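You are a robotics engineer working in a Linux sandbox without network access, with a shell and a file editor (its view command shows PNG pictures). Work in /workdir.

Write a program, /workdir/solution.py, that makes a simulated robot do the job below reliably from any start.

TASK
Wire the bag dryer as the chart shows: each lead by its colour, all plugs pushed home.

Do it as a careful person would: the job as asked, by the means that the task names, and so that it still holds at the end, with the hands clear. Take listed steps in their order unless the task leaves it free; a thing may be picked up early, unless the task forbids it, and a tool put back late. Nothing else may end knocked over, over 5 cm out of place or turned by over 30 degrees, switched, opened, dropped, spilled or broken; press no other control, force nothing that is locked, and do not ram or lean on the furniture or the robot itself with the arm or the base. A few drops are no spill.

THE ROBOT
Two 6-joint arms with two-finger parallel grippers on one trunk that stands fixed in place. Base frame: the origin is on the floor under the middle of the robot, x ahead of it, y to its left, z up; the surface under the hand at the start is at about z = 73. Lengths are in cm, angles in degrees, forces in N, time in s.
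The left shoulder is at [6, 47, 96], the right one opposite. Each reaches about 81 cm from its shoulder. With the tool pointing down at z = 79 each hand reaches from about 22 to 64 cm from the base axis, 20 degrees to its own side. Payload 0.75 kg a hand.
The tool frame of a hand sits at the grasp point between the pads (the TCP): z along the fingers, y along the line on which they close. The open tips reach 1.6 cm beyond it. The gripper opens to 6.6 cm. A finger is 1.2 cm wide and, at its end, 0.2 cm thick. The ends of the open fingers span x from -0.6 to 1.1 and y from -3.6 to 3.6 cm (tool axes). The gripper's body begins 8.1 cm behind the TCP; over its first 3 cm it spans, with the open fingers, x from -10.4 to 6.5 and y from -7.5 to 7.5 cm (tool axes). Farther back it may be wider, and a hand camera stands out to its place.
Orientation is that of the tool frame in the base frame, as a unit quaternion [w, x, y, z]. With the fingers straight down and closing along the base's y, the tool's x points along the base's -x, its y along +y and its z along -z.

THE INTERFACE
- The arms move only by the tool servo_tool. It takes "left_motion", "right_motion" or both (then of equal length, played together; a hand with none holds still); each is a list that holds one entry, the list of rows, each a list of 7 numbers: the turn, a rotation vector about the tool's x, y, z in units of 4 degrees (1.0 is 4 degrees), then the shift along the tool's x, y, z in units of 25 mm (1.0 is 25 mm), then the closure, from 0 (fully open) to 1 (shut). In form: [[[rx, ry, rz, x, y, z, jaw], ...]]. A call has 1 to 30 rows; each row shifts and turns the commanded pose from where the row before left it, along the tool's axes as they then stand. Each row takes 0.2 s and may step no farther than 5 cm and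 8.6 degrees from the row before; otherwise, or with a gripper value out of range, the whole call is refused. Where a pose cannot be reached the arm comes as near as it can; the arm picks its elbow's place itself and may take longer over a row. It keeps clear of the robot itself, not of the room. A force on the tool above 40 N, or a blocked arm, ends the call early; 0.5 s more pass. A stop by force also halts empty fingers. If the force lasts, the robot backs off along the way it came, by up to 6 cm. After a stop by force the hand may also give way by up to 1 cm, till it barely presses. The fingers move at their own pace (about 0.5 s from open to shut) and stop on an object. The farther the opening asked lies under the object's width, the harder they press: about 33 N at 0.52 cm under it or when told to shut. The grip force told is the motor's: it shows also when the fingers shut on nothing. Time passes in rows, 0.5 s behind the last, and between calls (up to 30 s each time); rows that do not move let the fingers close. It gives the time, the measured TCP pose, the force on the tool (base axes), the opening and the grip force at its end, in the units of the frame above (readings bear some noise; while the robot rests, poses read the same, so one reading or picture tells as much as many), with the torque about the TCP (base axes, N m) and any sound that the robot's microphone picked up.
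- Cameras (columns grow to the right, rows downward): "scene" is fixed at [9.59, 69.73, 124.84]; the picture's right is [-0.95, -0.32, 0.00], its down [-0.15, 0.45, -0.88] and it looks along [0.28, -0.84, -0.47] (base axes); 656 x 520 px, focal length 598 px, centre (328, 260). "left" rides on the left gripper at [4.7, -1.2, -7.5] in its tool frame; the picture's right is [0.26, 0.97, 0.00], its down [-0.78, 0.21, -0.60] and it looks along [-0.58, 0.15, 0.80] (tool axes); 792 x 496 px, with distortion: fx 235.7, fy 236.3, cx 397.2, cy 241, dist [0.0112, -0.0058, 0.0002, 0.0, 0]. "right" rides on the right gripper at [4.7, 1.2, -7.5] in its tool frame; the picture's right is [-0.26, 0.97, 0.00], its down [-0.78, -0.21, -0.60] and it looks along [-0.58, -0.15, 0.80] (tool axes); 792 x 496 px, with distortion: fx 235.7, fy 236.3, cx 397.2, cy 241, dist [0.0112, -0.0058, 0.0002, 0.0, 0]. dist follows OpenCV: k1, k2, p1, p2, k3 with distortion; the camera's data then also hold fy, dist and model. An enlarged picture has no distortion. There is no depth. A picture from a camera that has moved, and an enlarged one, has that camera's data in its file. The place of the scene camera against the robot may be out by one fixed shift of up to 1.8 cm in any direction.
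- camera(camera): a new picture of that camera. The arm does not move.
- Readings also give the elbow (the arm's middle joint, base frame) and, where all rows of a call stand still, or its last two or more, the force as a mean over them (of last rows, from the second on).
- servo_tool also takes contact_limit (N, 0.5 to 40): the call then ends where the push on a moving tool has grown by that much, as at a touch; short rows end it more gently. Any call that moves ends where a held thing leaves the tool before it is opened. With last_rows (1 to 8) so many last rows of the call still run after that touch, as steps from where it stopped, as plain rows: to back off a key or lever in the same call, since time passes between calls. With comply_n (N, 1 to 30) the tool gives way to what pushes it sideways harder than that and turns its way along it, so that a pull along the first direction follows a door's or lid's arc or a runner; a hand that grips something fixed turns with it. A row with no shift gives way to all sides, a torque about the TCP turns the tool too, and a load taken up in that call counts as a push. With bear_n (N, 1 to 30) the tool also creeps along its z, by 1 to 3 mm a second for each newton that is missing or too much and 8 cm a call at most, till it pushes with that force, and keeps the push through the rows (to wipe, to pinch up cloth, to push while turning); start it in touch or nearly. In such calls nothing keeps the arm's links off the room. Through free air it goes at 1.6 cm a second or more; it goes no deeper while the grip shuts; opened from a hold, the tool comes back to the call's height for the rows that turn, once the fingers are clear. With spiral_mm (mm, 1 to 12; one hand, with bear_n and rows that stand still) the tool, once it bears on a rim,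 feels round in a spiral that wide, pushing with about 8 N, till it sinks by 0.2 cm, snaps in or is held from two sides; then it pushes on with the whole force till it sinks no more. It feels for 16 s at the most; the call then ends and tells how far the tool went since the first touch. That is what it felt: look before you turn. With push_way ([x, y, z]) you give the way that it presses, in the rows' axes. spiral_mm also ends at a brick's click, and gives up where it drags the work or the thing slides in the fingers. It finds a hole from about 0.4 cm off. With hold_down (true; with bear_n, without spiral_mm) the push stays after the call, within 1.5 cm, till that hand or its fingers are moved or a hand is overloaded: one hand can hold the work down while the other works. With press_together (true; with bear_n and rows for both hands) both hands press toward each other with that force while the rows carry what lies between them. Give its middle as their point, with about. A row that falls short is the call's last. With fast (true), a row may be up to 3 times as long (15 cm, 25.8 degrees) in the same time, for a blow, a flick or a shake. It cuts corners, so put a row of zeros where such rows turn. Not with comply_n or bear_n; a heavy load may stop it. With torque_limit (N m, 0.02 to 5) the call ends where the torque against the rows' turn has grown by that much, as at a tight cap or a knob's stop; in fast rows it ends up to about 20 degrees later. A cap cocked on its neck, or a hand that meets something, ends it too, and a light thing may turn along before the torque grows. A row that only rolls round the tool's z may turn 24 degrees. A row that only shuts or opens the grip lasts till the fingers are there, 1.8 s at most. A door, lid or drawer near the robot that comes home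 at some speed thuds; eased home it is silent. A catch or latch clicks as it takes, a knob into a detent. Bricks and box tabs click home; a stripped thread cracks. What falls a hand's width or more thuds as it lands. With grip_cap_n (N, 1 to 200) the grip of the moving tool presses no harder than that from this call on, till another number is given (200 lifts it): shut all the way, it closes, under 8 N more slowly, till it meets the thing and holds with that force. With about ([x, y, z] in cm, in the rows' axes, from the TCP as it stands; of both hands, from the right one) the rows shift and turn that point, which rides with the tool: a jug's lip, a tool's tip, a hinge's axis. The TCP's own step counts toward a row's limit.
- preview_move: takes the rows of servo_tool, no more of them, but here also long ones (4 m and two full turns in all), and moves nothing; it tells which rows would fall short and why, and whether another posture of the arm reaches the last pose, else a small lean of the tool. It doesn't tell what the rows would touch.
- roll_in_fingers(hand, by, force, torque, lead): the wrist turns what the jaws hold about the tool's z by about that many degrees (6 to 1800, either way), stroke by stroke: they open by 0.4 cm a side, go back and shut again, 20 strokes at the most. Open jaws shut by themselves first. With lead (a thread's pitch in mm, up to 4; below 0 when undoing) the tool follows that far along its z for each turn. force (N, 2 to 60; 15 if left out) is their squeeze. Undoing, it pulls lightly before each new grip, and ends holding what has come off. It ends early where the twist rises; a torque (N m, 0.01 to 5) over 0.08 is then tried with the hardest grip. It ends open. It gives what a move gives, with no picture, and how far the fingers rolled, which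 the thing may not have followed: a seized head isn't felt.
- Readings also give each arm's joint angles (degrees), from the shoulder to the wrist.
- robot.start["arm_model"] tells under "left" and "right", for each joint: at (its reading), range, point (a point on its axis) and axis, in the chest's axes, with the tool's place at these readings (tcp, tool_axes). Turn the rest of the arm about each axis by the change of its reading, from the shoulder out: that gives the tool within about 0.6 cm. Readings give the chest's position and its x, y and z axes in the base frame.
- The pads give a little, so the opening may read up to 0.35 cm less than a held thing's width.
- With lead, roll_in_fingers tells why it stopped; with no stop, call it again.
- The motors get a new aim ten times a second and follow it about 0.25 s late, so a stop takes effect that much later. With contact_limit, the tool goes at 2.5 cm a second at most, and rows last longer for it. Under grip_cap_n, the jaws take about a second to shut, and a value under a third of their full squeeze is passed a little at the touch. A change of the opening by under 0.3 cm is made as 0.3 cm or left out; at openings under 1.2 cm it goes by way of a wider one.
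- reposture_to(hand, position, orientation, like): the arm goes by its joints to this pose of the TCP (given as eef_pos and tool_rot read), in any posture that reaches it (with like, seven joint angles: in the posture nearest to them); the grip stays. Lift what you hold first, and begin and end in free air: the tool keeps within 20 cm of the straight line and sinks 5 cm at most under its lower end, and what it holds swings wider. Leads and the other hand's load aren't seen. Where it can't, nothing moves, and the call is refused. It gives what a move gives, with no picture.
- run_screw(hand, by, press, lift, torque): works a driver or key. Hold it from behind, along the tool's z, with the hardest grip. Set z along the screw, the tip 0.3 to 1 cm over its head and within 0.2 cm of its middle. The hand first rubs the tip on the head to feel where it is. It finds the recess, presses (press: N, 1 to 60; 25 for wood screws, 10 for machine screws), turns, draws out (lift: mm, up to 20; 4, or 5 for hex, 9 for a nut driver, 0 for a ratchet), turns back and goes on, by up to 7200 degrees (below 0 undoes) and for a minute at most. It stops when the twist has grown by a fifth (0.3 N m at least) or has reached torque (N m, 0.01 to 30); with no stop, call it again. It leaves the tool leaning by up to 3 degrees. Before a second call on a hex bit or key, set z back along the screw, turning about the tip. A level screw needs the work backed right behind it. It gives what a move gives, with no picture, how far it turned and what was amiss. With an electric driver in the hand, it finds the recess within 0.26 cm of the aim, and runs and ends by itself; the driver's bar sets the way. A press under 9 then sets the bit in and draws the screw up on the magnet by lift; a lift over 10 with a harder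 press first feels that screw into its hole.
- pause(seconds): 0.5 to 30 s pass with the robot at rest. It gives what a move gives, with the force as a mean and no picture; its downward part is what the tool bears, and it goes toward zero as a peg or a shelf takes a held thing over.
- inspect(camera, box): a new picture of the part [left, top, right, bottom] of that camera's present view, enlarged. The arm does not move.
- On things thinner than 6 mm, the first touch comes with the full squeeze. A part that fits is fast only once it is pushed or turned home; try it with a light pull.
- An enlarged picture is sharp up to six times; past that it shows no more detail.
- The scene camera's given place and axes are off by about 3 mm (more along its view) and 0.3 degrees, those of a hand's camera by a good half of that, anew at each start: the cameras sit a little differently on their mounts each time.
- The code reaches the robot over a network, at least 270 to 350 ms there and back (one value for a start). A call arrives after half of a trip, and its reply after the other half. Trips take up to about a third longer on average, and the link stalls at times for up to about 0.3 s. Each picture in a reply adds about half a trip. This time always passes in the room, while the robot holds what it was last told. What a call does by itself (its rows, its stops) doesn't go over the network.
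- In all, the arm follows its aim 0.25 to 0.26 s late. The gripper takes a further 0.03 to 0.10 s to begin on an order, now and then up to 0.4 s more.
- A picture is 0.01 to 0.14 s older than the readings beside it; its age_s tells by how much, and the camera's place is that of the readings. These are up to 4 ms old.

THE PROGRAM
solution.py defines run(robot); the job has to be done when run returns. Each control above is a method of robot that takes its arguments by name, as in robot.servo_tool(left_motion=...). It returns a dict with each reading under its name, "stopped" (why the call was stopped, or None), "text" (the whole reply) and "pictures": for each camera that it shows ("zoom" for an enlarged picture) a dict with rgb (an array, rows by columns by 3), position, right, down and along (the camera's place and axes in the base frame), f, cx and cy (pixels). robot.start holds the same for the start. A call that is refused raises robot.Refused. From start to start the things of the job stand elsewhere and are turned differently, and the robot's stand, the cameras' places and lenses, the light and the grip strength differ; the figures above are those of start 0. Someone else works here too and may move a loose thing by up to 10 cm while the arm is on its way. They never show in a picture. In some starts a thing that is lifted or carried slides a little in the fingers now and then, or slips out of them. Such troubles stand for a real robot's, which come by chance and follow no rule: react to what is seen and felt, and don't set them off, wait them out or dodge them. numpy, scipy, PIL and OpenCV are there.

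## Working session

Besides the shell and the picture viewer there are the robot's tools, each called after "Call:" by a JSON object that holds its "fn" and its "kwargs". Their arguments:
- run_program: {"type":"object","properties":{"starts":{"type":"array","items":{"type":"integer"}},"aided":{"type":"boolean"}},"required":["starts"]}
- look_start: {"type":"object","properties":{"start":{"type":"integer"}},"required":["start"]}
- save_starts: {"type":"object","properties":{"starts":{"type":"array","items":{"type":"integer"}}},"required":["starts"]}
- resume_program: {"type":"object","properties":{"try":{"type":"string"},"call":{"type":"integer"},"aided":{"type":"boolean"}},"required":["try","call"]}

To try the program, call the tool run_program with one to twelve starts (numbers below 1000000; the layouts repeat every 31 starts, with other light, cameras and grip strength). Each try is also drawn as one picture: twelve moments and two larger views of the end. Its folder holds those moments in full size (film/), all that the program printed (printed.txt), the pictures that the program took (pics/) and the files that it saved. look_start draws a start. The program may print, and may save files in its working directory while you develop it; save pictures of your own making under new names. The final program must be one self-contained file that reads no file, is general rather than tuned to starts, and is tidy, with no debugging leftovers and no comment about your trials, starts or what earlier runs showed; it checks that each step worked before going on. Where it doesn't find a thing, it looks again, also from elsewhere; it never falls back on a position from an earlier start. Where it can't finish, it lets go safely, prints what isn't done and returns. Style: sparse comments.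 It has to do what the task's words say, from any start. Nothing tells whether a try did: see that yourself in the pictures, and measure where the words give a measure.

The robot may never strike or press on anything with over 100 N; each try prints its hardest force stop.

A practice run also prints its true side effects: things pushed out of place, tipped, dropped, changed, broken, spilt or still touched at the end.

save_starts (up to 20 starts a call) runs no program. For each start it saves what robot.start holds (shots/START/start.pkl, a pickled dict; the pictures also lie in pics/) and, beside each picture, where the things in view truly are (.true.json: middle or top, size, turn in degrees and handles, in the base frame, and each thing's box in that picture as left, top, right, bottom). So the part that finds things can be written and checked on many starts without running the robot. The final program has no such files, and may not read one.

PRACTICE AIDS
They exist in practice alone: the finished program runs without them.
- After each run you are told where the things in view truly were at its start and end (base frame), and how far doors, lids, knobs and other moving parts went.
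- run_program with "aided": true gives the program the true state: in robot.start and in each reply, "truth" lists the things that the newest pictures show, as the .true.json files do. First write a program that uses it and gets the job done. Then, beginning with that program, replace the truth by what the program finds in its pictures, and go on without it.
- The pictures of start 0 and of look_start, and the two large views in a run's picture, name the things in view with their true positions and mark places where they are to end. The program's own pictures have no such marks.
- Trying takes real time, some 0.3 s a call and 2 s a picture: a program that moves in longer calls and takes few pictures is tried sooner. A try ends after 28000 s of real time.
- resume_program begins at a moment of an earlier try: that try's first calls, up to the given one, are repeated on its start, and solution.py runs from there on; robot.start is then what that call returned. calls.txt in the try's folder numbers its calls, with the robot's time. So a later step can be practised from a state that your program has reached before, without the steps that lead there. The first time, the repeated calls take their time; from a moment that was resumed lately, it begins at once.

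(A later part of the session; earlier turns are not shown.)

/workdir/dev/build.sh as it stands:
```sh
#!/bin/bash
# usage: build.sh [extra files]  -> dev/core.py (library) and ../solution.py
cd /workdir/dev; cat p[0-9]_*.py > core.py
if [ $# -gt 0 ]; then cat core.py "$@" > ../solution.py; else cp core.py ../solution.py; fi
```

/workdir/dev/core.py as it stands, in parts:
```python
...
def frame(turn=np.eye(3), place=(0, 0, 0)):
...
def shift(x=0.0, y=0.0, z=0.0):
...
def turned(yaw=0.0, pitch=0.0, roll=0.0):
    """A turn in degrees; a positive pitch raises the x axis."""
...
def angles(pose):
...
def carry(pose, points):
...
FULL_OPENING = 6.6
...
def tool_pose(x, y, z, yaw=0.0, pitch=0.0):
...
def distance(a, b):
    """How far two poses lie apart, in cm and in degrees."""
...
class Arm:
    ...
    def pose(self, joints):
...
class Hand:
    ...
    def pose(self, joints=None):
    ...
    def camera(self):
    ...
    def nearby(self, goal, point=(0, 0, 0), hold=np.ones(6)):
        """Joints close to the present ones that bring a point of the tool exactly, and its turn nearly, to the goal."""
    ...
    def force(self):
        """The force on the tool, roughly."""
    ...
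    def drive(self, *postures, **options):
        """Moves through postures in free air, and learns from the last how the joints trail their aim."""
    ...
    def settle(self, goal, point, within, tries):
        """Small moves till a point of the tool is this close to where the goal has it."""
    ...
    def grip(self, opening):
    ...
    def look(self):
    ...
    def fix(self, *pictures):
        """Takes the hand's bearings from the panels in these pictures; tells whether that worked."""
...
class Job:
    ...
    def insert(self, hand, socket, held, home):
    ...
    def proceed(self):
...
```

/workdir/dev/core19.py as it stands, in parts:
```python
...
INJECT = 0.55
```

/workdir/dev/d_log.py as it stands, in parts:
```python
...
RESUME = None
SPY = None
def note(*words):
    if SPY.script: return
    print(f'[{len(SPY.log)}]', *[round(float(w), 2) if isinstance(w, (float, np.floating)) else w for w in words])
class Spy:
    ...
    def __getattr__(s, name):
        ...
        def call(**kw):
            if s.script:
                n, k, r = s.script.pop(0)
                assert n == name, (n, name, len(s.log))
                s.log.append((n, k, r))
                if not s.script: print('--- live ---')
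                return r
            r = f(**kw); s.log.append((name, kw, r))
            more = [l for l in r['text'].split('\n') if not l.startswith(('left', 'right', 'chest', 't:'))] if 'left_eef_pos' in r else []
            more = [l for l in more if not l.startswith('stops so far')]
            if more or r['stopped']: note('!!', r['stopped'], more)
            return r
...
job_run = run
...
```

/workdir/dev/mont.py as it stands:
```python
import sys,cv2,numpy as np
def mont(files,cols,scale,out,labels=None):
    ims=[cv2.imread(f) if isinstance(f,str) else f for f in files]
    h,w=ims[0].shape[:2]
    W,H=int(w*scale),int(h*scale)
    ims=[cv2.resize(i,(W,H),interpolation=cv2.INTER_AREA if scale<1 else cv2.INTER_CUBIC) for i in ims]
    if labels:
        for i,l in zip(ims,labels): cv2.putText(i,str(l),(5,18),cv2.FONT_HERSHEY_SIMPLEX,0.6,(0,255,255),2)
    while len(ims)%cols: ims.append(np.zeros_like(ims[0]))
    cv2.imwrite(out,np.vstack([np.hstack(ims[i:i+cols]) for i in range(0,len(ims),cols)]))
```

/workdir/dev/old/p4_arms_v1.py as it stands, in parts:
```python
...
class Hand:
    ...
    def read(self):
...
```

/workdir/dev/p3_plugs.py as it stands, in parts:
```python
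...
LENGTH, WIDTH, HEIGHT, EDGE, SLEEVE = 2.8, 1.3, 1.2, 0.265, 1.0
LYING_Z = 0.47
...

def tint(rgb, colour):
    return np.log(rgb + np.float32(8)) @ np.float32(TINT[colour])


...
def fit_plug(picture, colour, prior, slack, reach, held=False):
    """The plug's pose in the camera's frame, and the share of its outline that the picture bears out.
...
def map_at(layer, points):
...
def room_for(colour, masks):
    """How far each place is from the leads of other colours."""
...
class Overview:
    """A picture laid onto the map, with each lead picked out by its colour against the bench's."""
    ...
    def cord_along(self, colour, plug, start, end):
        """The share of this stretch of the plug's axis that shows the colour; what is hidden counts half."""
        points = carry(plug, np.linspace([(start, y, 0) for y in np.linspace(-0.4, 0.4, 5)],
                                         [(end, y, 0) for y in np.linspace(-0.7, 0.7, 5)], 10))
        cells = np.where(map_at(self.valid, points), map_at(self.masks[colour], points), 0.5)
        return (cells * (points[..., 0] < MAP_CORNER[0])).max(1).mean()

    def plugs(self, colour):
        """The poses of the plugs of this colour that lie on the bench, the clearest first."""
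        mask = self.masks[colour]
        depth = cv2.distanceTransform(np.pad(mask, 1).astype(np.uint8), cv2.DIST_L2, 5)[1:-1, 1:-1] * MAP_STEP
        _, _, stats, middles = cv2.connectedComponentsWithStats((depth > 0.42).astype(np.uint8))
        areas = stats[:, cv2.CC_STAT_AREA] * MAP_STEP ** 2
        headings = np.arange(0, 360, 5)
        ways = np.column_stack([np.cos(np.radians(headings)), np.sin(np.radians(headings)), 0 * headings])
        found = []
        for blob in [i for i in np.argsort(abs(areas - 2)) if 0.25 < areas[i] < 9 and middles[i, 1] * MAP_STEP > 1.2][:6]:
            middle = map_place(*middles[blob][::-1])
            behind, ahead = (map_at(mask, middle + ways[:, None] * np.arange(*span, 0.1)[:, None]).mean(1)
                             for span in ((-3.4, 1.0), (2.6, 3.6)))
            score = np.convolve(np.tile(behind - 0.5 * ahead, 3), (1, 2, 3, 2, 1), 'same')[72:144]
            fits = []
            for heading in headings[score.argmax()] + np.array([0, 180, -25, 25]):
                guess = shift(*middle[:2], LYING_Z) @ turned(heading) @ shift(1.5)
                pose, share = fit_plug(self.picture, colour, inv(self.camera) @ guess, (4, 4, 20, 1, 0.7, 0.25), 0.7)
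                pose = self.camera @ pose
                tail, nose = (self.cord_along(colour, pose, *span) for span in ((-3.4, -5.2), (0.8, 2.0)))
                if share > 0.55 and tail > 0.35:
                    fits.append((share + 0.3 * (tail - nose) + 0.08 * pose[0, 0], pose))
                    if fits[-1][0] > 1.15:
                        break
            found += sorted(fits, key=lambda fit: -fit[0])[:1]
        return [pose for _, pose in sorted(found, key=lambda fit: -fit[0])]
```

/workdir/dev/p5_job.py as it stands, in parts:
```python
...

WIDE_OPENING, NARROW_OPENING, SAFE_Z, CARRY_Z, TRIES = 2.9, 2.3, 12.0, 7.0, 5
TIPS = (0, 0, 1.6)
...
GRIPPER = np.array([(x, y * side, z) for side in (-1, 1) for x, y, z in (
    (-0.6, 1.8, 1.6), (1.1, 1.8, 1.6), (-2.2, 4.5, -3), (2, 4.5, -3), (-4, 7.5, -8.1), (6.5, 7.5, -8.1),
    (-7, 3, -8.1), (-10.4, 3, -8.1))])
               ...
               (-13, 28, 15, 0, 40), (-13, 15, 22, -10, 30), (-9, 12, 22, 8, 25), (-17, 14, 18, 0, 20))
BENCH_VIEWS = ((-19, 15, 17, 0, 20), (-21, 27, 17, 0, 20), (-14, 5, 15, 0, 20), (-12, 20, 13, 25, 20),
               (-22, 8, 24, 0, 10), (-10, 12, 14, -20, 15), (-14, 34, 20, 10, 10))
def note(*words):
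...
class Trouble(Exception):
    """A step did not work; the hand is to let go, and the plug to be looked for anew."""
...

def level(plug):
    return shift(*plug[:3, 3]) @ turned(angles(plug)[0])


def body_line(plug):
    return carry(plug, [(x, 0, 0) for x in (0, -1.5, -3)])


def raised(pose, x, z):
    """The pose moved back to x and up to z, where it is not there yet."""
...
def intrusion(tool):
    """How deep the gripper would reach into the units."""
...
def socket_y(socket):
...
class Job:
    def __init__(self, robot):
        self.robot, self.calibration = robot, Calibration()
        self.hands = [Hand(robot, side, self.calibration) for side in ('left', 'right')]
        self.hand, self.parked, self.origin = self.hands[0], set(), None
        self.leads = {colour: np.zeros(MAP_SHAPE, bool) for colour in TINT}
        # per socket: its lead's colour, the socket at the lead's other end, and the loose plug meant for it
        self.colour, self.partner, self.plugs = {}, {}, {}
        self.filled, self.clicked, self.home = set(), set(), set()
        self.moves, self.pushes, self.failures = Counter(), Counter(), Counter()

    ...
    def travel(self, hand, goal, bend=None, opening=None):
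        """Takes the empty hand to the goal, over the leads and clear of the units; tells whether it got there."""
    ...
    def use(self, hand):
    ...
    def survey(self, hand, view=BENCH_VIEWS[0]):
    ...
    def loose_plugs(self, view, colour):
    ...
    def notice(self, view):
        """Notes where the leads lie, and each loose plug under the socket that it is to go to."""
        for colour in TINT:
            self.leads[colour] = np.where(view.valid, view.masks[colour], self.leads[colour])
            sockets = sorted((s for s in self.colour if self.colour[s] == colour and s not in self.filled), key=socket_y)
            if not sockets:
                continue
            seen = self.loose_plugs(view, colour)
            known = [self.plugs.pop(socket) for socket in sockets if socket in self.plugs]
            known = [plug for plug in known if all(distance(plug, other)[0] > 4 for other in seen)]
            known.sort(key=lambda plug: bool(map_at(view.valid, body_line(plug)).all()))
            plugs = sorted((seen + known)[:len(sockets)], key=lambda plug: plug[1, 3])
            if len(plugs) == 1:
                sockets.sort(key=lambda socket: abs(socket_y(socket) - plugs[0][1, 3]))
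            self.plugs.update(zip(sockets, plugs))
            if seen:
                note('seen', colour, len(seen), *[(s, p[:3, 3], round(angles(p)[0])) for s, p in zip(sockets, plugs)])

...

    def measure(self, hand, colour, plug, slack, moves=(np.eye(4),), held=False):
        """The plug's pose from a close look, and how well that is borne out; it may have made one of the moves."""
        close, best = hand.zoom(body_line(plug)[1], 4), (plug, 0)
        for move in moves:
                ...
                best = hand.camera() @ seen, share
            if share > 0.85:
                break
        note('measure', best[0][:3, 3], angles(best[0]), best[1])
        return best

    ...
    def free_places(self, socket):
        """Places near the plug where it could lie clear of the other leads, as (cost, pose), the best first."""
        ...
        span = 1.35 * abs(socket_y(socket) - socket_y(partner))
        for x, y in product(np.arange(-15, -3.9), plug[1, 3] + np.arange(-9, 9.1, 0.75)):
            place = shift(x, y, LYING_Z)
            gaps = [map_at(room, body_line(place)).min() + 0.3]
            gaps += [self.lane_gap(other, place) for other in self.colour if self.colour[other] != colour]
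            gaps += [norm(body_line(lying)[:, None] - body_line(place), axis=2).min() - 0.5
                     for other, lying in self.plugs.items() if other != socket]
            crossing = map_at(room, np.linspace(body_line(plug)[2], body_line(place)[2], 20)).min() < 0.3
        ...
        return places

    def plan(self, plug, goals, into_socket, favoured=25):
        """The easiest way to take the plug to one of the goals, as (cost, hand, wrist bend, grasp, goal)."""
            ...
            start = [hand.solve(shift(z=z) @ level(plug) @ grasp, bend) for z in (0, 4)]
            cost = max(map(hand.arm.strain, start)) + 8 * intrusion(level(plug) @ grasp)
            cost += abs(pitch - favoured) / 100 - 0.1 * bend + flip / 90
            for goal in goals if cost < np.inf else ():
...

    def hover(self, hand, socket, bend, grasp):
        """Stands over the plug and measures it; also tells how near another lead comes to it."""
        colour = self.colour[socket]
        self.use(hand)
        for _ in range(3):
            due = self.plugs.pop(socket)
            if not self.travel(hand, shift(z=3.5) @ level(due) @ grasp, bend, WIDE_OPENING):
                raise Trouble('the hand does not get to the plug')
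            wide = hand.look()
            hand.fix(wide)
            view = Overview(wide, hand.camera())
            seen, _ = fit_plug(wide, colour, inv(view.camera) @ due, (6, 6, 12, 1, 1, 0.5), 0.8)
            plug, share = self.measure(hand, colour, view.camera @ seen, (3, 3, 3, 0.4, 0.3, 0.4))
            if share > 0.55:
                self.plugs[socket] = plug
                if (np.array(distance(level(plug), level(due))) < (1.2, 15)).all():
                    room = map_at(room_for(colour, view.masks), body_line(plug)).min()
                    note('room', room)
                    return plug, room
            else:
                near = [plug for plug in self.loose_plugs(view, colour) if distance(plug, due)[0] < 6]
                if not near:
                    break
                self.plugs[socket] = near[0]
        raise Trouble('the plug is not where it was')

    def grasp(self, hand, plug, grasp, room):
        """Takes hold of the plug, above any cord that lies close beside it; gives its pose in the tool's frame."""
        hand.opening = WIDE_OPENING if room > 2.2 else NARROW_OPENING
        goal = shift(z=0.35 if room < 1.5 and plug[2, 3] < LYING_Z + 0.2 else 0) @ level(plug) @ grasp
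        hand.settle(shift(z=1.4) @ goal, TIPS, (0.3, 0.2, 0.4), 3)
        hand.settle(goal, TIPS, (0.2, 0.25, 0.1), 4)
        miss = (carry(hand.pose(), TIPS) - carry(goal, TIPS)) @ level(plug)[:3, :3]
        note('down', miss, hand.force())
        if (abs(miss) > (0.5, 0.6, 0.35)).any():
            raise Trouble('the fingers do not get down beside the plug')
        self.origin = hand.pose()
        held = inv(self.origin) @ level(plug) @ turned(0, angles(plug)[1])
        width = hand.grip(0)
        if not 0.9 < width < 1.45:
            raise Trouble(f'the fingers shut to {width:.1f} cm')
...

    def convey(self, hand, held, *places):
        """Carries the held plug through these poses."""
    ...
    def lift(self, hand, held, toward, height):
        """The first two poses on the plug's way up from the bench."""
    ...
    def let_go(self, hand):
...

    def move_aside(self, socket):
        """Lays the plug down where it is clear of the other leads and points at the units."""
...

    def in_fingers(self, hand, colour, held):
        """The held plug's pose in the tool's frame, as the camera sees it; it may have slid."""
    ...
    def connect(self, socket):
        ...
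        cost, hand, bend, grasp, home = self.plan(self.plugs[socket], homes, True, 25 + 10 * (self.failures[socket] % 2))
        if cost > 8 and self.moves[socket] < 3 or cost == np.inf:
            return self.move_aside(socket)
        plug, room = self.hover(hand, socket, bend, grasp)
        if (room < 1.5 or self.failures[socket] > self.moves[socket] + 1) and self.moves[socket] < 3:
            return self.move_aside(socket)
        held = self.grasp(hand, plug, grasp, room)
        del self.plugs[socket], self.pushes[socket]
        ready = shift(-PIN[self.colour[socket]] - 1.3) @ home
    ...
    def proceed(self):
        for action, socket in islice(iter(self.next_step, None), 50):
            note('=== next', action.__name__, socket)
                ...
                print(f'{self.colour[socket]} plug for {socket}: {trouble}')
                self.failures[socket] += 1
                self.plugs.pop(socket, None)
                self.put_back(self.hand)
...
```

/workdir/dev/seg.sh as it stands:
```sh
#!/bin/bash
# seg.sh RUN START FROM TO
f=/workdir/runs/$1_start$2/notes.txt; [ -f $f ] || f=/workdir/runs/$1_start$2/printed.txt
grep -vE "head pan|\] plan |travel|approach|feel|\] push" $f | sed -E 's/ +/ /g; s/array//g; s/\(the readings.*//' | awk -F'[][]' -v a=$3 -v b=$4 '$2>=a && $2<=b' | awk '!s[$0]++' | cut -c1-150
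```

```bash
cd /workdir/dev; python3 - <<'EOF'
def sub(s,a,b):
    assert s.count(a)==1,(s.count(a),a); return s.replace(a,b)
s=open('p3_plugs.py').read()
s=sub(s,'''        """The share of this stretch of the plug's axis that shows the colour; what is hidden counts half."""
''','''        """The share of this stretch of the plug's axis that shows the colour, or where a cord may well be hidden."""
''')
s=sub(s,"map_at(self.masks[colour], points), 0.5)","map_at(self.masks[colour], points), 0.5 * (plug[0, 0] > 0.4))")
s=sub(s,'''    def plugs(self, colour):''','''    def cord(self, colour, plug):
        """Poses along the lead from the plug's sleeve on, as far as it can be followed."""
        mask = cv2.GaussianBlur(self.masks[colour].astype(np.float32), (0, 0), 2)
        spots = [level(plug) @ shift(-LENGTH - SLEEVE / 2)]
        while len(spots) < 12:
            ways = [spots[-1] @ turned(turn) for turn in range(-30, 31, 5)]
            scores = [map_at(mask, carry(way, [(-x, 0, 0) for x in (0.4, 0.8, 1.2)])).mean() for way in ways]
            if max(scores) < 0.2:
                break
            spots.append(ways[np.argmax(scores)] @ shift(-0.8))
        return spots

    def plugs(self, colour):''')
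s=sub(s,'''def tint(rgb, colour):''','''def level(plug):
    return shift(*plug[:3, 3]) @ turned(angles(plug)[0])


def body_line(plug):
    return carry(plug, [(x, 0, 0) for x in (0, -1.5, -3)])


def tint(rgb, colour):''')
open('p3_plugs.py','w').write(s)

s=open('p5_job.py').read()
s=sub(s,'''def level(plug):
    return shift(*plug[:3, 3]) @ turned(angles(plug)[0])


def body_line(plug):
    return carry(plug, [(x, 0, 0) for x in (0, -1.5, -3)])


''','')
s=sub(s,"BENCH_VIEWS = ((-19, 15, 17, 0, 20), (-21, 27, 17, 0, 20),","BENCH_VIEWS = ((-20, 15, 20, 0, 25), (-21, 27, 17, 0, 20),")
s=sub(s,"self.moves, self.pushes, self.failures = Counter(), Counter(), Counter()","self.moves, self.pulls, self.pushes, self.failures = Counter(), Counter(), Counter(), Counter()")
s=sub(s,'''            known.sort(key=lambda plug: bool(map_at(view.valid, body_line(plug)).all()))
            plugs = sorted((seen + known)[:len(sockets)], key=lambda plug: plug[1, 3])
''','''            # The foot of a panel can pass for a plug, so a known plug that is out of view goes before that.
            doubts = [2 * (body_line(plug)[1, 0] > -2.5) for plug in seen]
            doubts += [1 + 2 * map_at(view.valid, body_line(plug)).all() for plug in known]
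            plugs = [(seen + known)[i] for i in np.argsort(doubts, kind='stable')[:len(sockets)]]
            plugs.sort(key=lambda plug: plug[1, 3])
''')
s=sub(s,'''    def measure(self, hand, colour, plug, slack, moves=(np.eye(4),), held=False):''','''    def measure(self, hand, colour, plug, slack, moves=(np.eye(4),), held=False, enough=0.85):''')
s=sub(s,"            if share > 0.85:\n                break\n        note","            if share > enough:\n                break\n        note")
s=sub(s,'''        for x, y in product(np.arange(-15, -3.9), plug[1, 3] + np.arange(-9, 9.1, 0.75)):
            place = shift(x, y, LYING_Z)
''','''        for x, y in product(np.arange(-15.5, -4.4), plug[1, 3] + np.arange(-9, 9.1, 0.75)):
            place = shift(x, y, LYING_Z)
            lead = np.linspace((x, y, LYING_Z), (x - 11, 0.6 * y + 0.4 * plug[1, 3], LYING_Z), 12)
''')
s=sub(s,'''            gaps += [norm(body_line(lying)[:, None] - body_line(place), axis=2).min() - 0.5
''','''            gaps += [norm(body_line(lying)[:, None] - lead, axis=2).min() - 0.4
''')
s=sub(s,'''    def plan(self, plug, goals, into_socket, favoured=25):''','''    def obstruction(self, tool):
        """How deep the gripper would reach into the units, or in under the plugs that are in their sockets."""
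        x, y, z = carry(tool, GRIPPER[GRIPPER[:, 2] > 0]).T
        under = [np.minimum(x + 4.3, 3 - abs(y - socket_y(socket))).max() for socket in self.filled if z.min() < 2]
        return max(intrusion(tool), 0, *under)

    def plan(self, plug, goals, into_socket, favoured=25):''')
s=sub(s,"+ 8 * intrusion(level(plug) @ grasp)\n","+ 8 * self.obstruction(level(plug) @ grasp)\n")

old=s[s.index("    def hover("):s.index("    def convey(")]
new='''    def hover(self, hand, socket, bend, grasp):
        """Stands over the plug and measures it; gives how near another lead comes, or None if it needs a new plan."""
        colour, planned = self.colour[socket], level(self.plugs[socket])
        self.use(hand)
        for _ in range(3):
            due = self.plugs.pop(socket)
            if not self.travel(hand, shift(z=3.5) @ level(due) @ grasp, bend, WIDE_OPENING):
                raise Trouble('the hand does not get to the plug')
            wide = hand.look()
            hand.fix(wide)
            view = Overview(wide, hand.camera())
            seen, _ = fit_plug(wide, colour, inv(view.camera) @ due, (6, 6, 12, 1, 1, 0.5), 0.8)
            plug, share = self.measure(hand, colour, view.camera @ seen, (3, 3, 3, 0.4, 0.3, 0.4),
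                                       (np.eye(4), turned(180) @ shift(LENGTH)), enough=0.95)
            plugs = [plug] if share > 0.55 else [p for p in self.loose_plugs(view, colour) if distance(p, due)[0] < 6]
            if not plugs:
                break
            plug = self.plugs[socket] = raised(plugs[0], 0, LYING_Z - 0.08)
            if (np.array(distance(level(plug), planned)) > (3, 35)).any():
                return None
            if share > 0.55 and (np.array(distance(level(plug), level(due))) < (1.2, 15)).all():
                room = map_at(room_for(colour, view.masks), body_line(plug)).min()
                note('room', room)
                return room
        raise Trouble('the plug is not where it was')

    def grasp(self, hand, plug, grasp, room, widths=(0.9, 1.45)):
        """Takes hold of the plug, above any cord that lies close beside it; gives its pose in the tool's frame."""
        hand.opening = WIDE_OPENING if room > 2.2 else NARROW_OPENING
        goal = shift(z=0.35 if room < 1.5 and plug[2, 3] < LYING_Z + 0.2 else 0) @ level(plug) @ grasp
        hand.settle(shift(z=1.4) @ goal, TIPS, (0.3, 0.2, 0.4), 3)
        hand.settle(goal, TIPS, (0.2, 0.25, 0.1), 4)
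        miss = (carry(hand.pose(), TIPS) - carry(goal, TIPS)) @ level(plug)[:3, :3]
        note('down', miss, hand.force())
        if (abs(miss) > (0.5, 0.6, 0.35)).any():
            raise Trouble('the fingers do not get down beside the lead')
        self.origin = hand.pose()
        held = inv(self.origin) @ level(plug) @ turned(0, np.clip(angles(plug)[1], -6, 6))
        width = hand.grip(0)
        if not widths[0] < width < widths[1]:
            raise Trouble(f'the fingers shut to {width:.1f} cm')
        return shift(y=-carry(held, (-1.5, 0, 0))[1]) @ held

'''
s=s.replace(old,new)

old=s[s.index("    def move_aside("):s.index("    def in_fingers(")]
new='''    def draw_out(self, socket):
        """Pulls a plug that the fingers cannot get at into the open by its cord."""
        colour, due = self.colour[socket], self.plugs.pop(socket)
        x, y, _ = body_line(due)[2]
        hand = self.hands[int(y < -self.calibration.values[1])]
        self.pulls[socket] += 1
        self.use(hand)
        self.travel(hand, tool_pose(min(x, -2) - 7.5, y, 9, 0, 25), opening=FULL_OPENING)
        picture = hand.look()
        hand.fix(picture)
        view = Overview(picture, hand.camera())
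        near = [plug for plug in self.loose_plugs(view, colour) if distance(plug, due)[0] < 6]
        if not near:
            raise Trouble('the plug is not where it was')
        plug = self.plugs[socket] = near[0]
        if (np.array(distance(level(plug), level(due))) > (1, 20)).any():
            return
        middle, room, options = body_line(plug)[1], room_for(colour, view.masks), []
        pull = shift(-9.5 - middle[0], np.clip(middle[1], *socket_y(socket) + np.array([-10, 10])) - middle[1])
        for index, spot in enumerate(view.cord(colour, plug)):
            spot = shift(z=CORD_Z - spot[2, 3]) @ spot @ shift(1.5)
            cost, *way = self.plan(spot, [pull @ spot], False, 10)
            options.append((cost + 0.1 * index + 2 * max(0, 1.6 - map_at(room, body_line(spot)[1])), spot, *way))
        cost, spot, hand, bend, grasp, _ = min(options, key=lambda option: option[0])
        note('cord', len(options), cost, spot[:3, 3], angles(spot), pull[:3, 3])
        self.use(hand)
        if cost > 8 or not self.travel(hand, shift(z=3.5) @ spot @ grasp, bend, NARROW_OPENING):
            raise Trouble('the plug cannot be reached')
        hand.fix(hand.look())
        self.grasp(hand, spot, grasp, 2, (-1, 0.95))
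        hand.drive(*(hand.nearby(shift(z=0.6) @ move @ hand.pose()) for move in (np.eye(4), pull)), pace=1, rest=1)
        self.let_go(hand)
        self.plugs[socket] = pull @ plug
        self.survey(hand)

    def move_aside(self, socket):
        """Lays the plug down where it is clear of the other leads and points at the units."""
        heading = angles(self.plugs[socket])[0]
        for _, place in self.free_places(socket)[:60:10]:
            goals = [place @ turned(heading * share) for share in ((0, 0.3, 0.55) if abs(heading) > 60 else (0,))]
            cost, hand, bend, grasp, place = self.plan(self.plugs[socket], goals, False, 15)
            if cost < (5 if self.pulls[socket] < 2 else 10):
                break
        else:
            if self.pulls[socket] < 5:
                return self.draw_out(socket)
            raise Trouble('the plug cannot be reached')
        room = self.hover(hand, socket, bend, grasp)
        if room is None:
            return
        self.moves[socket] += 1
        held = self.grasp(hand, self.plugs[socket], grasp, room if self.failures[socket] % 2 == 0 else min(room, 1))
        self.convey(hand, held, *self.lift(hand, held, place, 2.5), shift(z=2) @ place, shift(z=0.7) @ place)
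        hand.settle(shift(z=0.08) @ place @ inv(held), carry(held, (-1.5, 0, 0)), (0.6, 0.6, 0.15), 3)
        self.let_go(hand)
        self.plugs[socket] = place
        self.survey(hand)

'''
s=s.replace(old,new)
s=sub(s,'''        if cost > 8 and self.moves[socket] < 3 or cost == np.inf:
            return self.move_aside(socket)
        plug, room = self.hover(hand, socket, bend, grasp)
''','''        blocked = self.obstruction(level(self.plugs[socket]) @ grasp) > 0.4
        if (cost > 8 or blocked) and self.moves[socket] < 4 or cost == np.inf:
            return self.move_aside(socket)
        room = self.hover(hand, socket, bend, grasp)
        if room is None:
            return
''')
s=sub(s,"        held = self.grasp(hand, plug, grasp, room)\n        del self","        held = self.grasp(hand, self.plugs[socket], grasp, room)\n        del self")
s=sub(s,"WIDE_OPENING, NARROW_OPENING, SAFE_Z, CARRY_Z, TRIES = 2.9, 2.3, 12.0, 7.0, 5","WIDE_OPENING, NARROW_OPENING, SAFE_Z, CARRY_Z, CORD_Z, TRIES = 2.9, 2.3, 12.0, 7.0, 0.33, 6")
s=sub(s,"islice(iter(self.next_step, None), 50)","islice(iter(self.next_step, None), 60)")
open('p5_job.py','w').write(s)

s=open('d_log.py').read()
s=s.replace("    print(f'[{len(SPY.log)}]', *[round(float(w), 2) if isinstance(w, (float, np.floating)) else w for w in words])","    print(f'[{len(SPY.log)}]', *[round(float(w), 2) if isinstance(w, (float, np.floating)) else w for w in words], file=NOTES, flush=True)")
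s=s.replace("SPY = None\n","SPY = None\nNOTES = open('notes.txt', 'w')\n",1)
s=s.replace("startswith('stops so far')","startswith(('stops so far', 'head pan'))")
open('d_log.py','w').write(s)
s=open('p5_job.py').read()
s=sub(s,"                self.failures[socket] += 1\n","                note('!! plug for', socket, trouble)\n                self.failures[socket] += 1\n")
open('p5_job.py','w').write(s)
EOF
./build.sh d_log.py x9.py
export OMP_NUM_THREADS=1 OPENBLAS_NUM_THREADS=1; time (python3 t44.py 0 > o0.txt & python3 t44.py 1 > o1.txt; wait); sort o0.txt o1.txt | sed 's/array//g; s/  */ /g' | grep -v "^off.*blue"
```

```text
Counter({'ok': 355, 'off': 3, 'missed': 2})
Counter({'ok': 472, 'missed': 4, 'off': 2, 'false': 1})
false 19_2651 90 right white [-1.37 2.3 ] 74 (([-10.01, 1.15]), 7) vis [1 1 1 1 1 1] dist 36
missed 19_1282 378 left white [-11.94 5.31] -14 dist 27
missed 19_3086 327 left red [-0.46 8.84] 48 dist 29
missed 19_3086 329 left red [-0.46 8.84] 48 dist 26
off 18_4 185 left red [-5.28 6.27] 14 (([-4.06, 6.71]), 17) vis [0 1 1 1 1 1] dist 31
real	0m24.980s
user	0m44.069s
sys	0m1.239s
```

```bash
cd /workdir/dev; cat > x10.py <<'EOF'

RESUME = ('019_start3086', 305)
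def trial(robot):
    import sys, io, contextlib
    sys.path.insert(0, '/workdir/dev')
    import core19 as C
    class Stop(Exception): pass
    jobs, step = [], C.Job.next_step
    def next_step(self):
        if not robot.script:
            jobs.append(self); raise Stop
        return step(self)
    C.Job.next_step = next_step
    with contextlib.suppress(Stop): C.trial(robot)
    job = jobs[0]; job.__class__ = Job; job.pulls = Counter(); job.plugs.clear()
    for h in job.hands: h.__class__ = Hand
    job.proceed()
    print(job.home, job.failures)
EOF
./build.sh d_log.py x10.py; sed -n 300,308p ../runs/019_start3086/calls.txt | cut -c1-100
```

```text
300 448.5 s servo_tool
301 448.9 s camera
302 449.5 s inspect
303 451.1 s servo_tool
304 453.8 s servo_tool
305 454.1 s camera
306 459.6 s servo_tool
307 459.9 s camera
308 460.5 s inspect
```

Call:
{"fn": "resume_program", "kwargs": {"try": "019_start3086", "call": 305, "aided": true}}

```text
start 3086: the program ran to its end; ended at 594 s after 66 calls; force stops 0; side effects: none; picture: runs/020_start3086/film.png
truly, at the start (base frame, cm): red lead middle [28.8, 16.4, 73.2]; red plug middle [41.2, 3.6, 73.6], turned -88.0 degrees; red plug middle [39.2, 30.6, 73.6], turned -86.0 degrees; white lead middle [25.3, 14.7, 73.6]; white plug middle [34.8, 9.0, 73.6], turned -77.0 degrees; white plug middle [32.6, 23.5, 73.6], turned -80.0 degrees; yellow lead middle [29.1, -17.2, 73.3]; yellow plug middle [35.2, -7.6, 73.6], turned -76.0 degrees; yellow plug middle [39.0, -22.7, 73.6], turned -76.0 degrees; blue lead middle [27.2, -12.0, 73.2]; blue plug middle [43.1, -4.5, 73.6], turned -115.0 degrees; blue plug middle [31.9, -29.0, 73.6], turned -115.0 degrees
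truly, at the end (base frame, cm): red lead middle [34.9, 17.6, 74.8]; red plug middle [46.6, 6.0, 77.2], turned -90.0 degrees; red plug middle [46.6, 28.5, 77.2], turned -90.0 degrees; white lead middle [39.0, 8.4, 74.8]; white plug middle [46.8, 2.0, 77.2], turned -90.0 degrees; white plug middle [46.8, 15.8, 77.2], turned -90.0 degrees; yellow lead middle [38.4, -9.7, 76.1]; yellow plug middle [46.5, -2.0, 77.3], turned -91.0 degrees; blue lead middle [35.1, -18.6, 74.6]; blue plug middle [46.6, -6.0, 77.2], turned -90.0 degrees; blue plug middle [46.6, -31.0, 77.2], turned -90.0 degrees; wiring chart middle [71.6, 1.1, 86.3], turned -91.0 degrees
inject at ()
--- live ---
red plug for 1: the fingers do not get down beside the lead
{'1', 'drying plate', 'blower', '4', 'bag counter', 'paste warmer', '3', '2'} Counter({'1': 1})
```

```bash
cd /workdir/dev; ./seg.sh 020 3086 300 400 | head -50; python3 tr.py 20:3086 left,red,310,335 | cut -c1-170;  python3 lg.py 20:3086
```

```text
[307] seen red 1 ('1', ([-0.47, 8.86, 0.42]), 47)
[307] === next connect 1
[307] free 1 -3.15 [-4.5 8.11 0.47]
[309] cord 12 2.6 [-5.28 4.36 0.33] [51.71 -0. 0. ] [-8. 0. 0.]
[318] down [0.32 0.06 0.42] [ 0.61 1.4 11.8 ]
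[318] !! plug for 1 the fingers do not get down beside the lead
[326] seen red 1 ('1', ([-0.45, 8.88, 0.4 ]), 47)
[326] === next connect 1
[326] free 1 -3.15 [-4.5 8.13 0.47]
[328] cord 12 2.44 [-5.22 4.28 0.33] [41.65 -0. 0. ] [-7.98 0. 0. ]
[334] down [-0.05 0.21 -0.05] [-0.79 1.31 1.8 ]
[341] seen red 1 ('1', ([-7.99, 8.21, 0.38]), 40)
[341] === next connect 1
[345] measure [-7.97 8.18 0.42] [39.55 -0.28 -0.2 ] 0.99
[345] room 1.5
[349] down [-0.01 -0.18 0.03] [ 1.18 -3.21 -0.6 ]
[353] measure [-2.57 6.09 3.99] [ 0.7 -0.23 -0.8 ] 0.93
[357] touch [0.08 0.01 0.03]
[365] !! None ['heard: snap']
[371] measure [0.06 5.98 3.96] [-0.23 -0.14 -0.02] 0.98
[371] RESULT 1 True -0.06
left,red,310,335
310 servo [37.53, 6.35, 84.79] [0.2, 0.3, -1.3] [-0.06, -0.04, -0.01] 6.59 0.0 | ([46.6, 7.8, 73.6], -42.0, 90, [73.0, 74.2])
311 servo [30.61, 33.83, 98.14] [2.3, -1.3, -0.6] [-0.02, -0.05, 0.01] 6.59 0.1 | ([46.6, 28.5, 77.2], -90.0, 91, [76.5, 77.8])
312 servo [30.54, 33.94, 98.07] [0.4, -1.9, -0.1] [0.0, -0.02, 0.0] 6.59 0.0 | ([46.6, 28.5, 77.2], -90.0, 91, [76.5, 77.8])
314 servo [30.52, 33.95, 98.06] [1.3, -0.2, 0.1] [0.01, -0.01, -0.01] 6.59 0.0 | ([46.6, 28.5, 77.2], -90.0, 91, [76.5, 77.8])
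315 servo [30.51, 33.96, 98.06] [1.4, -1.4, -0.2] [-0.02, -0.04, -0.03] 6.59 0.0 | ([46.6, 28.5, 77.2], -90.0, 91, [76.5, 77.8])
316 servo [30.5, 33.96, 98.05] [1.5, -0.9, -0.7] [-0.01, -0.02, -0.01] 6.59 0.1 | ([46.6, 28.5, 77.2], -90.0, 91, [76.5, 77.8])
317 servo [30.5, 33.97, 98.05] [1.1, 0.1, 0.6] [-0.02, -0.06, 0.02] 6.59 0.1 | ([46.6, 28.5, 77.2], -90.0, 91, [76.5, 77.8])
318 servo [30.49, 33.98, 98.05] [1.2, -1.4, 0.1] [0.0, -0.05, 0.03] 6.59 0.0 | ([46.6, 28.5, 77.2], -90.0, 91, [76.5, 77.8])
319 servo [30.46, 33.97, 98.06] [1.6, -1.0, 0.6] [0.0, -0.02, 0.0] 6.59 0.1 | ([46.6, 28.5, 77.2], -90.0, 91, [76.5, 77.8])
320 servo [30.44, 33.98, 98.05] [1.3, -1.5, -1.2] [0.03, -0.03, 0.0] 6.59 0.1 | ([46.6, 28.5, 77.2], -90.0, 91, [76.5, 77.8])
321 servo [30.44, 33.98, 98.05] [1.5, -0.4, -0.6] [0.04, -0.02, 0.01] 6.59 0.0 | ([46.6, 28.5, 77.2], -90.0, 91, [76.5, 77.8])
322 servo [30.42, 33.99, 98.05] [1.5, -0.2, 0.3] [0.05, -0.03, 0.03] 6.59 0.0 | ([46.6, 28.5, 77.2], -90.0, 91, [76.5, 77.8])
323 servo [27.05, 26.58, 90.63] [1.1, -0.8, 1.6] [0.09, 0.06, 0.08] 6.59 0.0 | ([46.6, 28.5, 77.2], -90.0, 91, [76.5, 77.8])
325 servo [33.84, 5.23, 87.77] [-1.5, 2.9, 0.0] [-0.1, -0.03, -0.01] 6.59 0.1 | ([46.6, 7.8, 73.6], -42.0, 90, [73.0, 74.2])
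327 servo [37.62, 6.46, 81.36] [-0.5, -1.0, 0.9] [0.08, 0.05, 0.09] 6.59 0.1 | ([46.6, 7.8, 73.6], -42.0, 90, [73.0, 74.2])
329 servo [37.57, 6.62, 84.48] [0.2, -0.7, -1.1] [-0.05, -0.03, -0.03] 6.59 0.0 | ([46.6, 7.8, 73.6], -42.0, 90, [73.0, 74.2])
330 servo [30.64, 33.88, 97.94] [1.4, -0.8, 0.3] [-0.04, -0.03, 0.0] 6.59 0.1 | ([46.6, 28.5, 77.2], -90.0, 91, [76.5, 77.8])
331 servo [30.55, 33.9, 97.89] [1.7, -0.3, -0.9] [-0.02, -0.06, -0.01] 6.59 0.0 | ([46.6, 28.5, 77.2], -90.0, 91, [76.5, 77.8])
333 servo [30.53, 33.91, 97.88] [0.7, -0.6, 0.3] [-0.04, -0.03, -0.02] 6.59 0.0 | ([46.6, 28.5, 77.2], -90.0, 91, [76.5, 77.8])
334 servo [30.51, 33.91, 97.88] [1.6, -0.8, 0.0] [0.0, -0.02, 0.0] 6.59 0.1 | ([46.6, 28.5, 77.2], -90.0, 91, [76.5, 77.8])
335 servo [30.5, 33.92, 97.87] [1.3, -0.4, -0.7] [0.03, -0.01, 0.0] 6.59 0.1 | ([46.6, 28.5, 77.2], -90.0, 91, [76.5, 77.8])
[(3, 'left'), (4, 'zoom'), (6, 'left'), (7, 'zoom'), (9, 'left'), (13, 'right'), (14, 'zoom'), (16, 'right'), (17, 'zoom'), (19, 'right'), (20, 'zoom'), (23, 'right'), (26, 'left'), (29, 'right'), (31, 'right'), (32, 'zoom'), (37, 'right'), (38, 'zoom'), (54, 'right'), (55, 'zoom'), (58, 'right'), (60, 'right'), (61, 'zoom'), (67, 'right'), (68, 'zoom'), (86, 'right'), (87, 'zoom'), (90, 'right'), (93, 'left'), (94, 'zoom'), (101, 'left'), (102, 'zoom'), (119, 'left'), (120, 'zoom'), (123, 'left'), (125, 'left'), (126, 'zoom'), (134, 'left'), (135, 'zoom'), (153, 'left'), (154, 'zoom'), (157, 'left'), (160, 'right'), (161, 'zoom'), (173, 'right'), (175, 'right'), (176, 'zoom'), (181, 'right'), (182, 'zoom'), (203, 'right'), (204, 'zoom'), (207, 'right'), (209, 'right'), (210, 'zoom'), (215, 'right'), (216, 'zoom'), (231, 'right'), (232, 'zoom'), (235, 'right'), (238, 'left'), (239, 'zoom'), (251, 'left'),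 (253, 'left'), (254, 'zoom'), (257, 'left'), (258, 'zoom'), (261, 'left'), (262, 'zoom'), (274, 'left'), (276, 'left'), (277, 'zoom'), (283, 'left'), (284, 'zoom'), (301, 'left'), (302, 'zoom'), (305, 'left'), (307, 'left'), (309, 'left'), (313, 'right'), (324, 'left'), (326, 'left'), (328, 'left'), (332, 'right'), (341, 'right'), (344, 'left'), (345, 'zoom'), (352, 'left'), (353, 'zoom'), (370, 'left'), (371, 'zoom')]
```

```bash
cd /workdir/dev; python3 lg.py 20:3086 "309,313,332" 3 0.66
```

```text
(no output)
```

View /workdir/dev/m1.png

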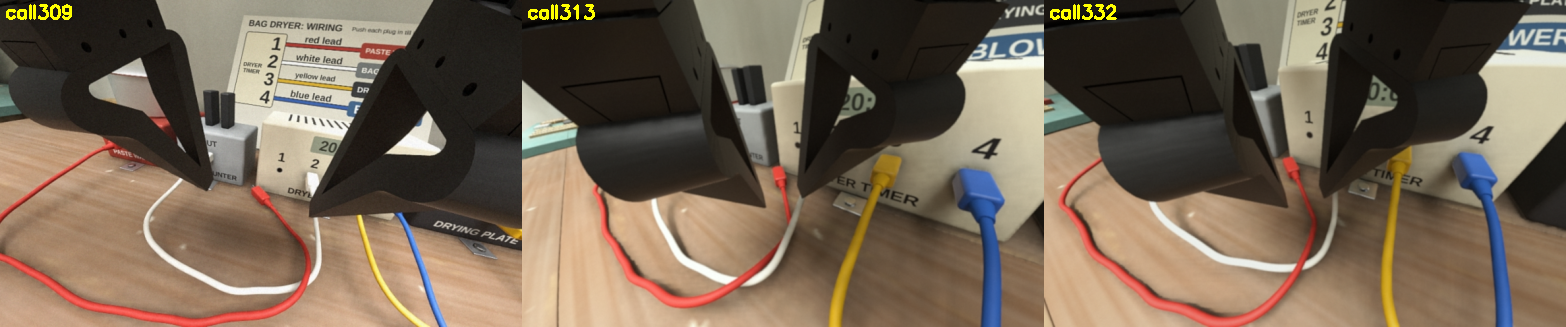

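```bash
cd /workdir/dev; cat > x11.py <<'EOF'

def trial(robot):
    seed = int(abs(robot.start['left_eef_pos'][0] * 100 + robot.start['right_eef_pos'][1] * 100000))
    rng = np.random.default_rng(seed)
    picks = set(rng.choice(10, 3, replace=False).tolist())
    stale = int(rng.integers(8))
    orig, conn, n = Job.convey, Job.connect, [0, 0]
    def convey(self, hand, held, *places):
        k = n[0]; n[0] += 1
        if k in picks:
            m = min(len(places), int(rng.integers(2, len(places) + 3)))
            orig(self, hand, held, *places[:m])
            if m == 5 and rng.random() < .6:
                orig(self, hand, held, shift(.5, rng.uniform(-1, 1), 0) @ places[-1] @ turned(rng.uniform(-15, 15)))
            note('!! INJECT', m, (hand.pose() @ held)[:3, 3])
            hand.grip(3.2); hand.grip(0)
            raise Trouble('injected slip')
        orig(self, hand, held, *places)
    def connect(self, socket):
        k = n[1]; n[1] += 1
        if k == stale:
            d = rng.uniform(-7, 7, 2); p = self.plugs[socket]
            self.plugs[socket] = raised(shift(*d) @ p @ turned(rng.uniform(-25, 25)), -4, 0)
            note('!! STALE', d)
        return conn(self, socket)
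    Job.convey, Job.connect = convey, connect
    job_run(robot)
EOF
./build.sh d_log.py x11.py; cp core.py core21.py; sed 's/job_run/run/' x11.py >> core21.py
cat > sumry.sh <<'EOF'
#!/bin/bash
for d in /workdir/runs/$1_*; do echo "## $(basename $d) $(tail -1 $d/printed.txt)"; grep -E "\] cord|RESULT.*(False|None)|!! [^N]|pop" $d/notes.txt | sed -E 's/ +/ /g; s/!! //; s/plug for //; s/\(the readings.*//; s/stopped in row [0-9]+ //; s/the force on the tool passed its limit at//' | cut -c1-110 | tr '\n' ';'; echo; done
EOF
python3 -c "
print([l+31*k for l,k in zip((22,23,24,26,29,30,0,5,6,14,20,17),(130,171,212,253,304,355,406,457,508,559,610,661))])"
```

```text
[4052, 5324, 6596, 7869, 9453, 11035, 12586, 14172, 15754, 17343, 18930, 20508]
```

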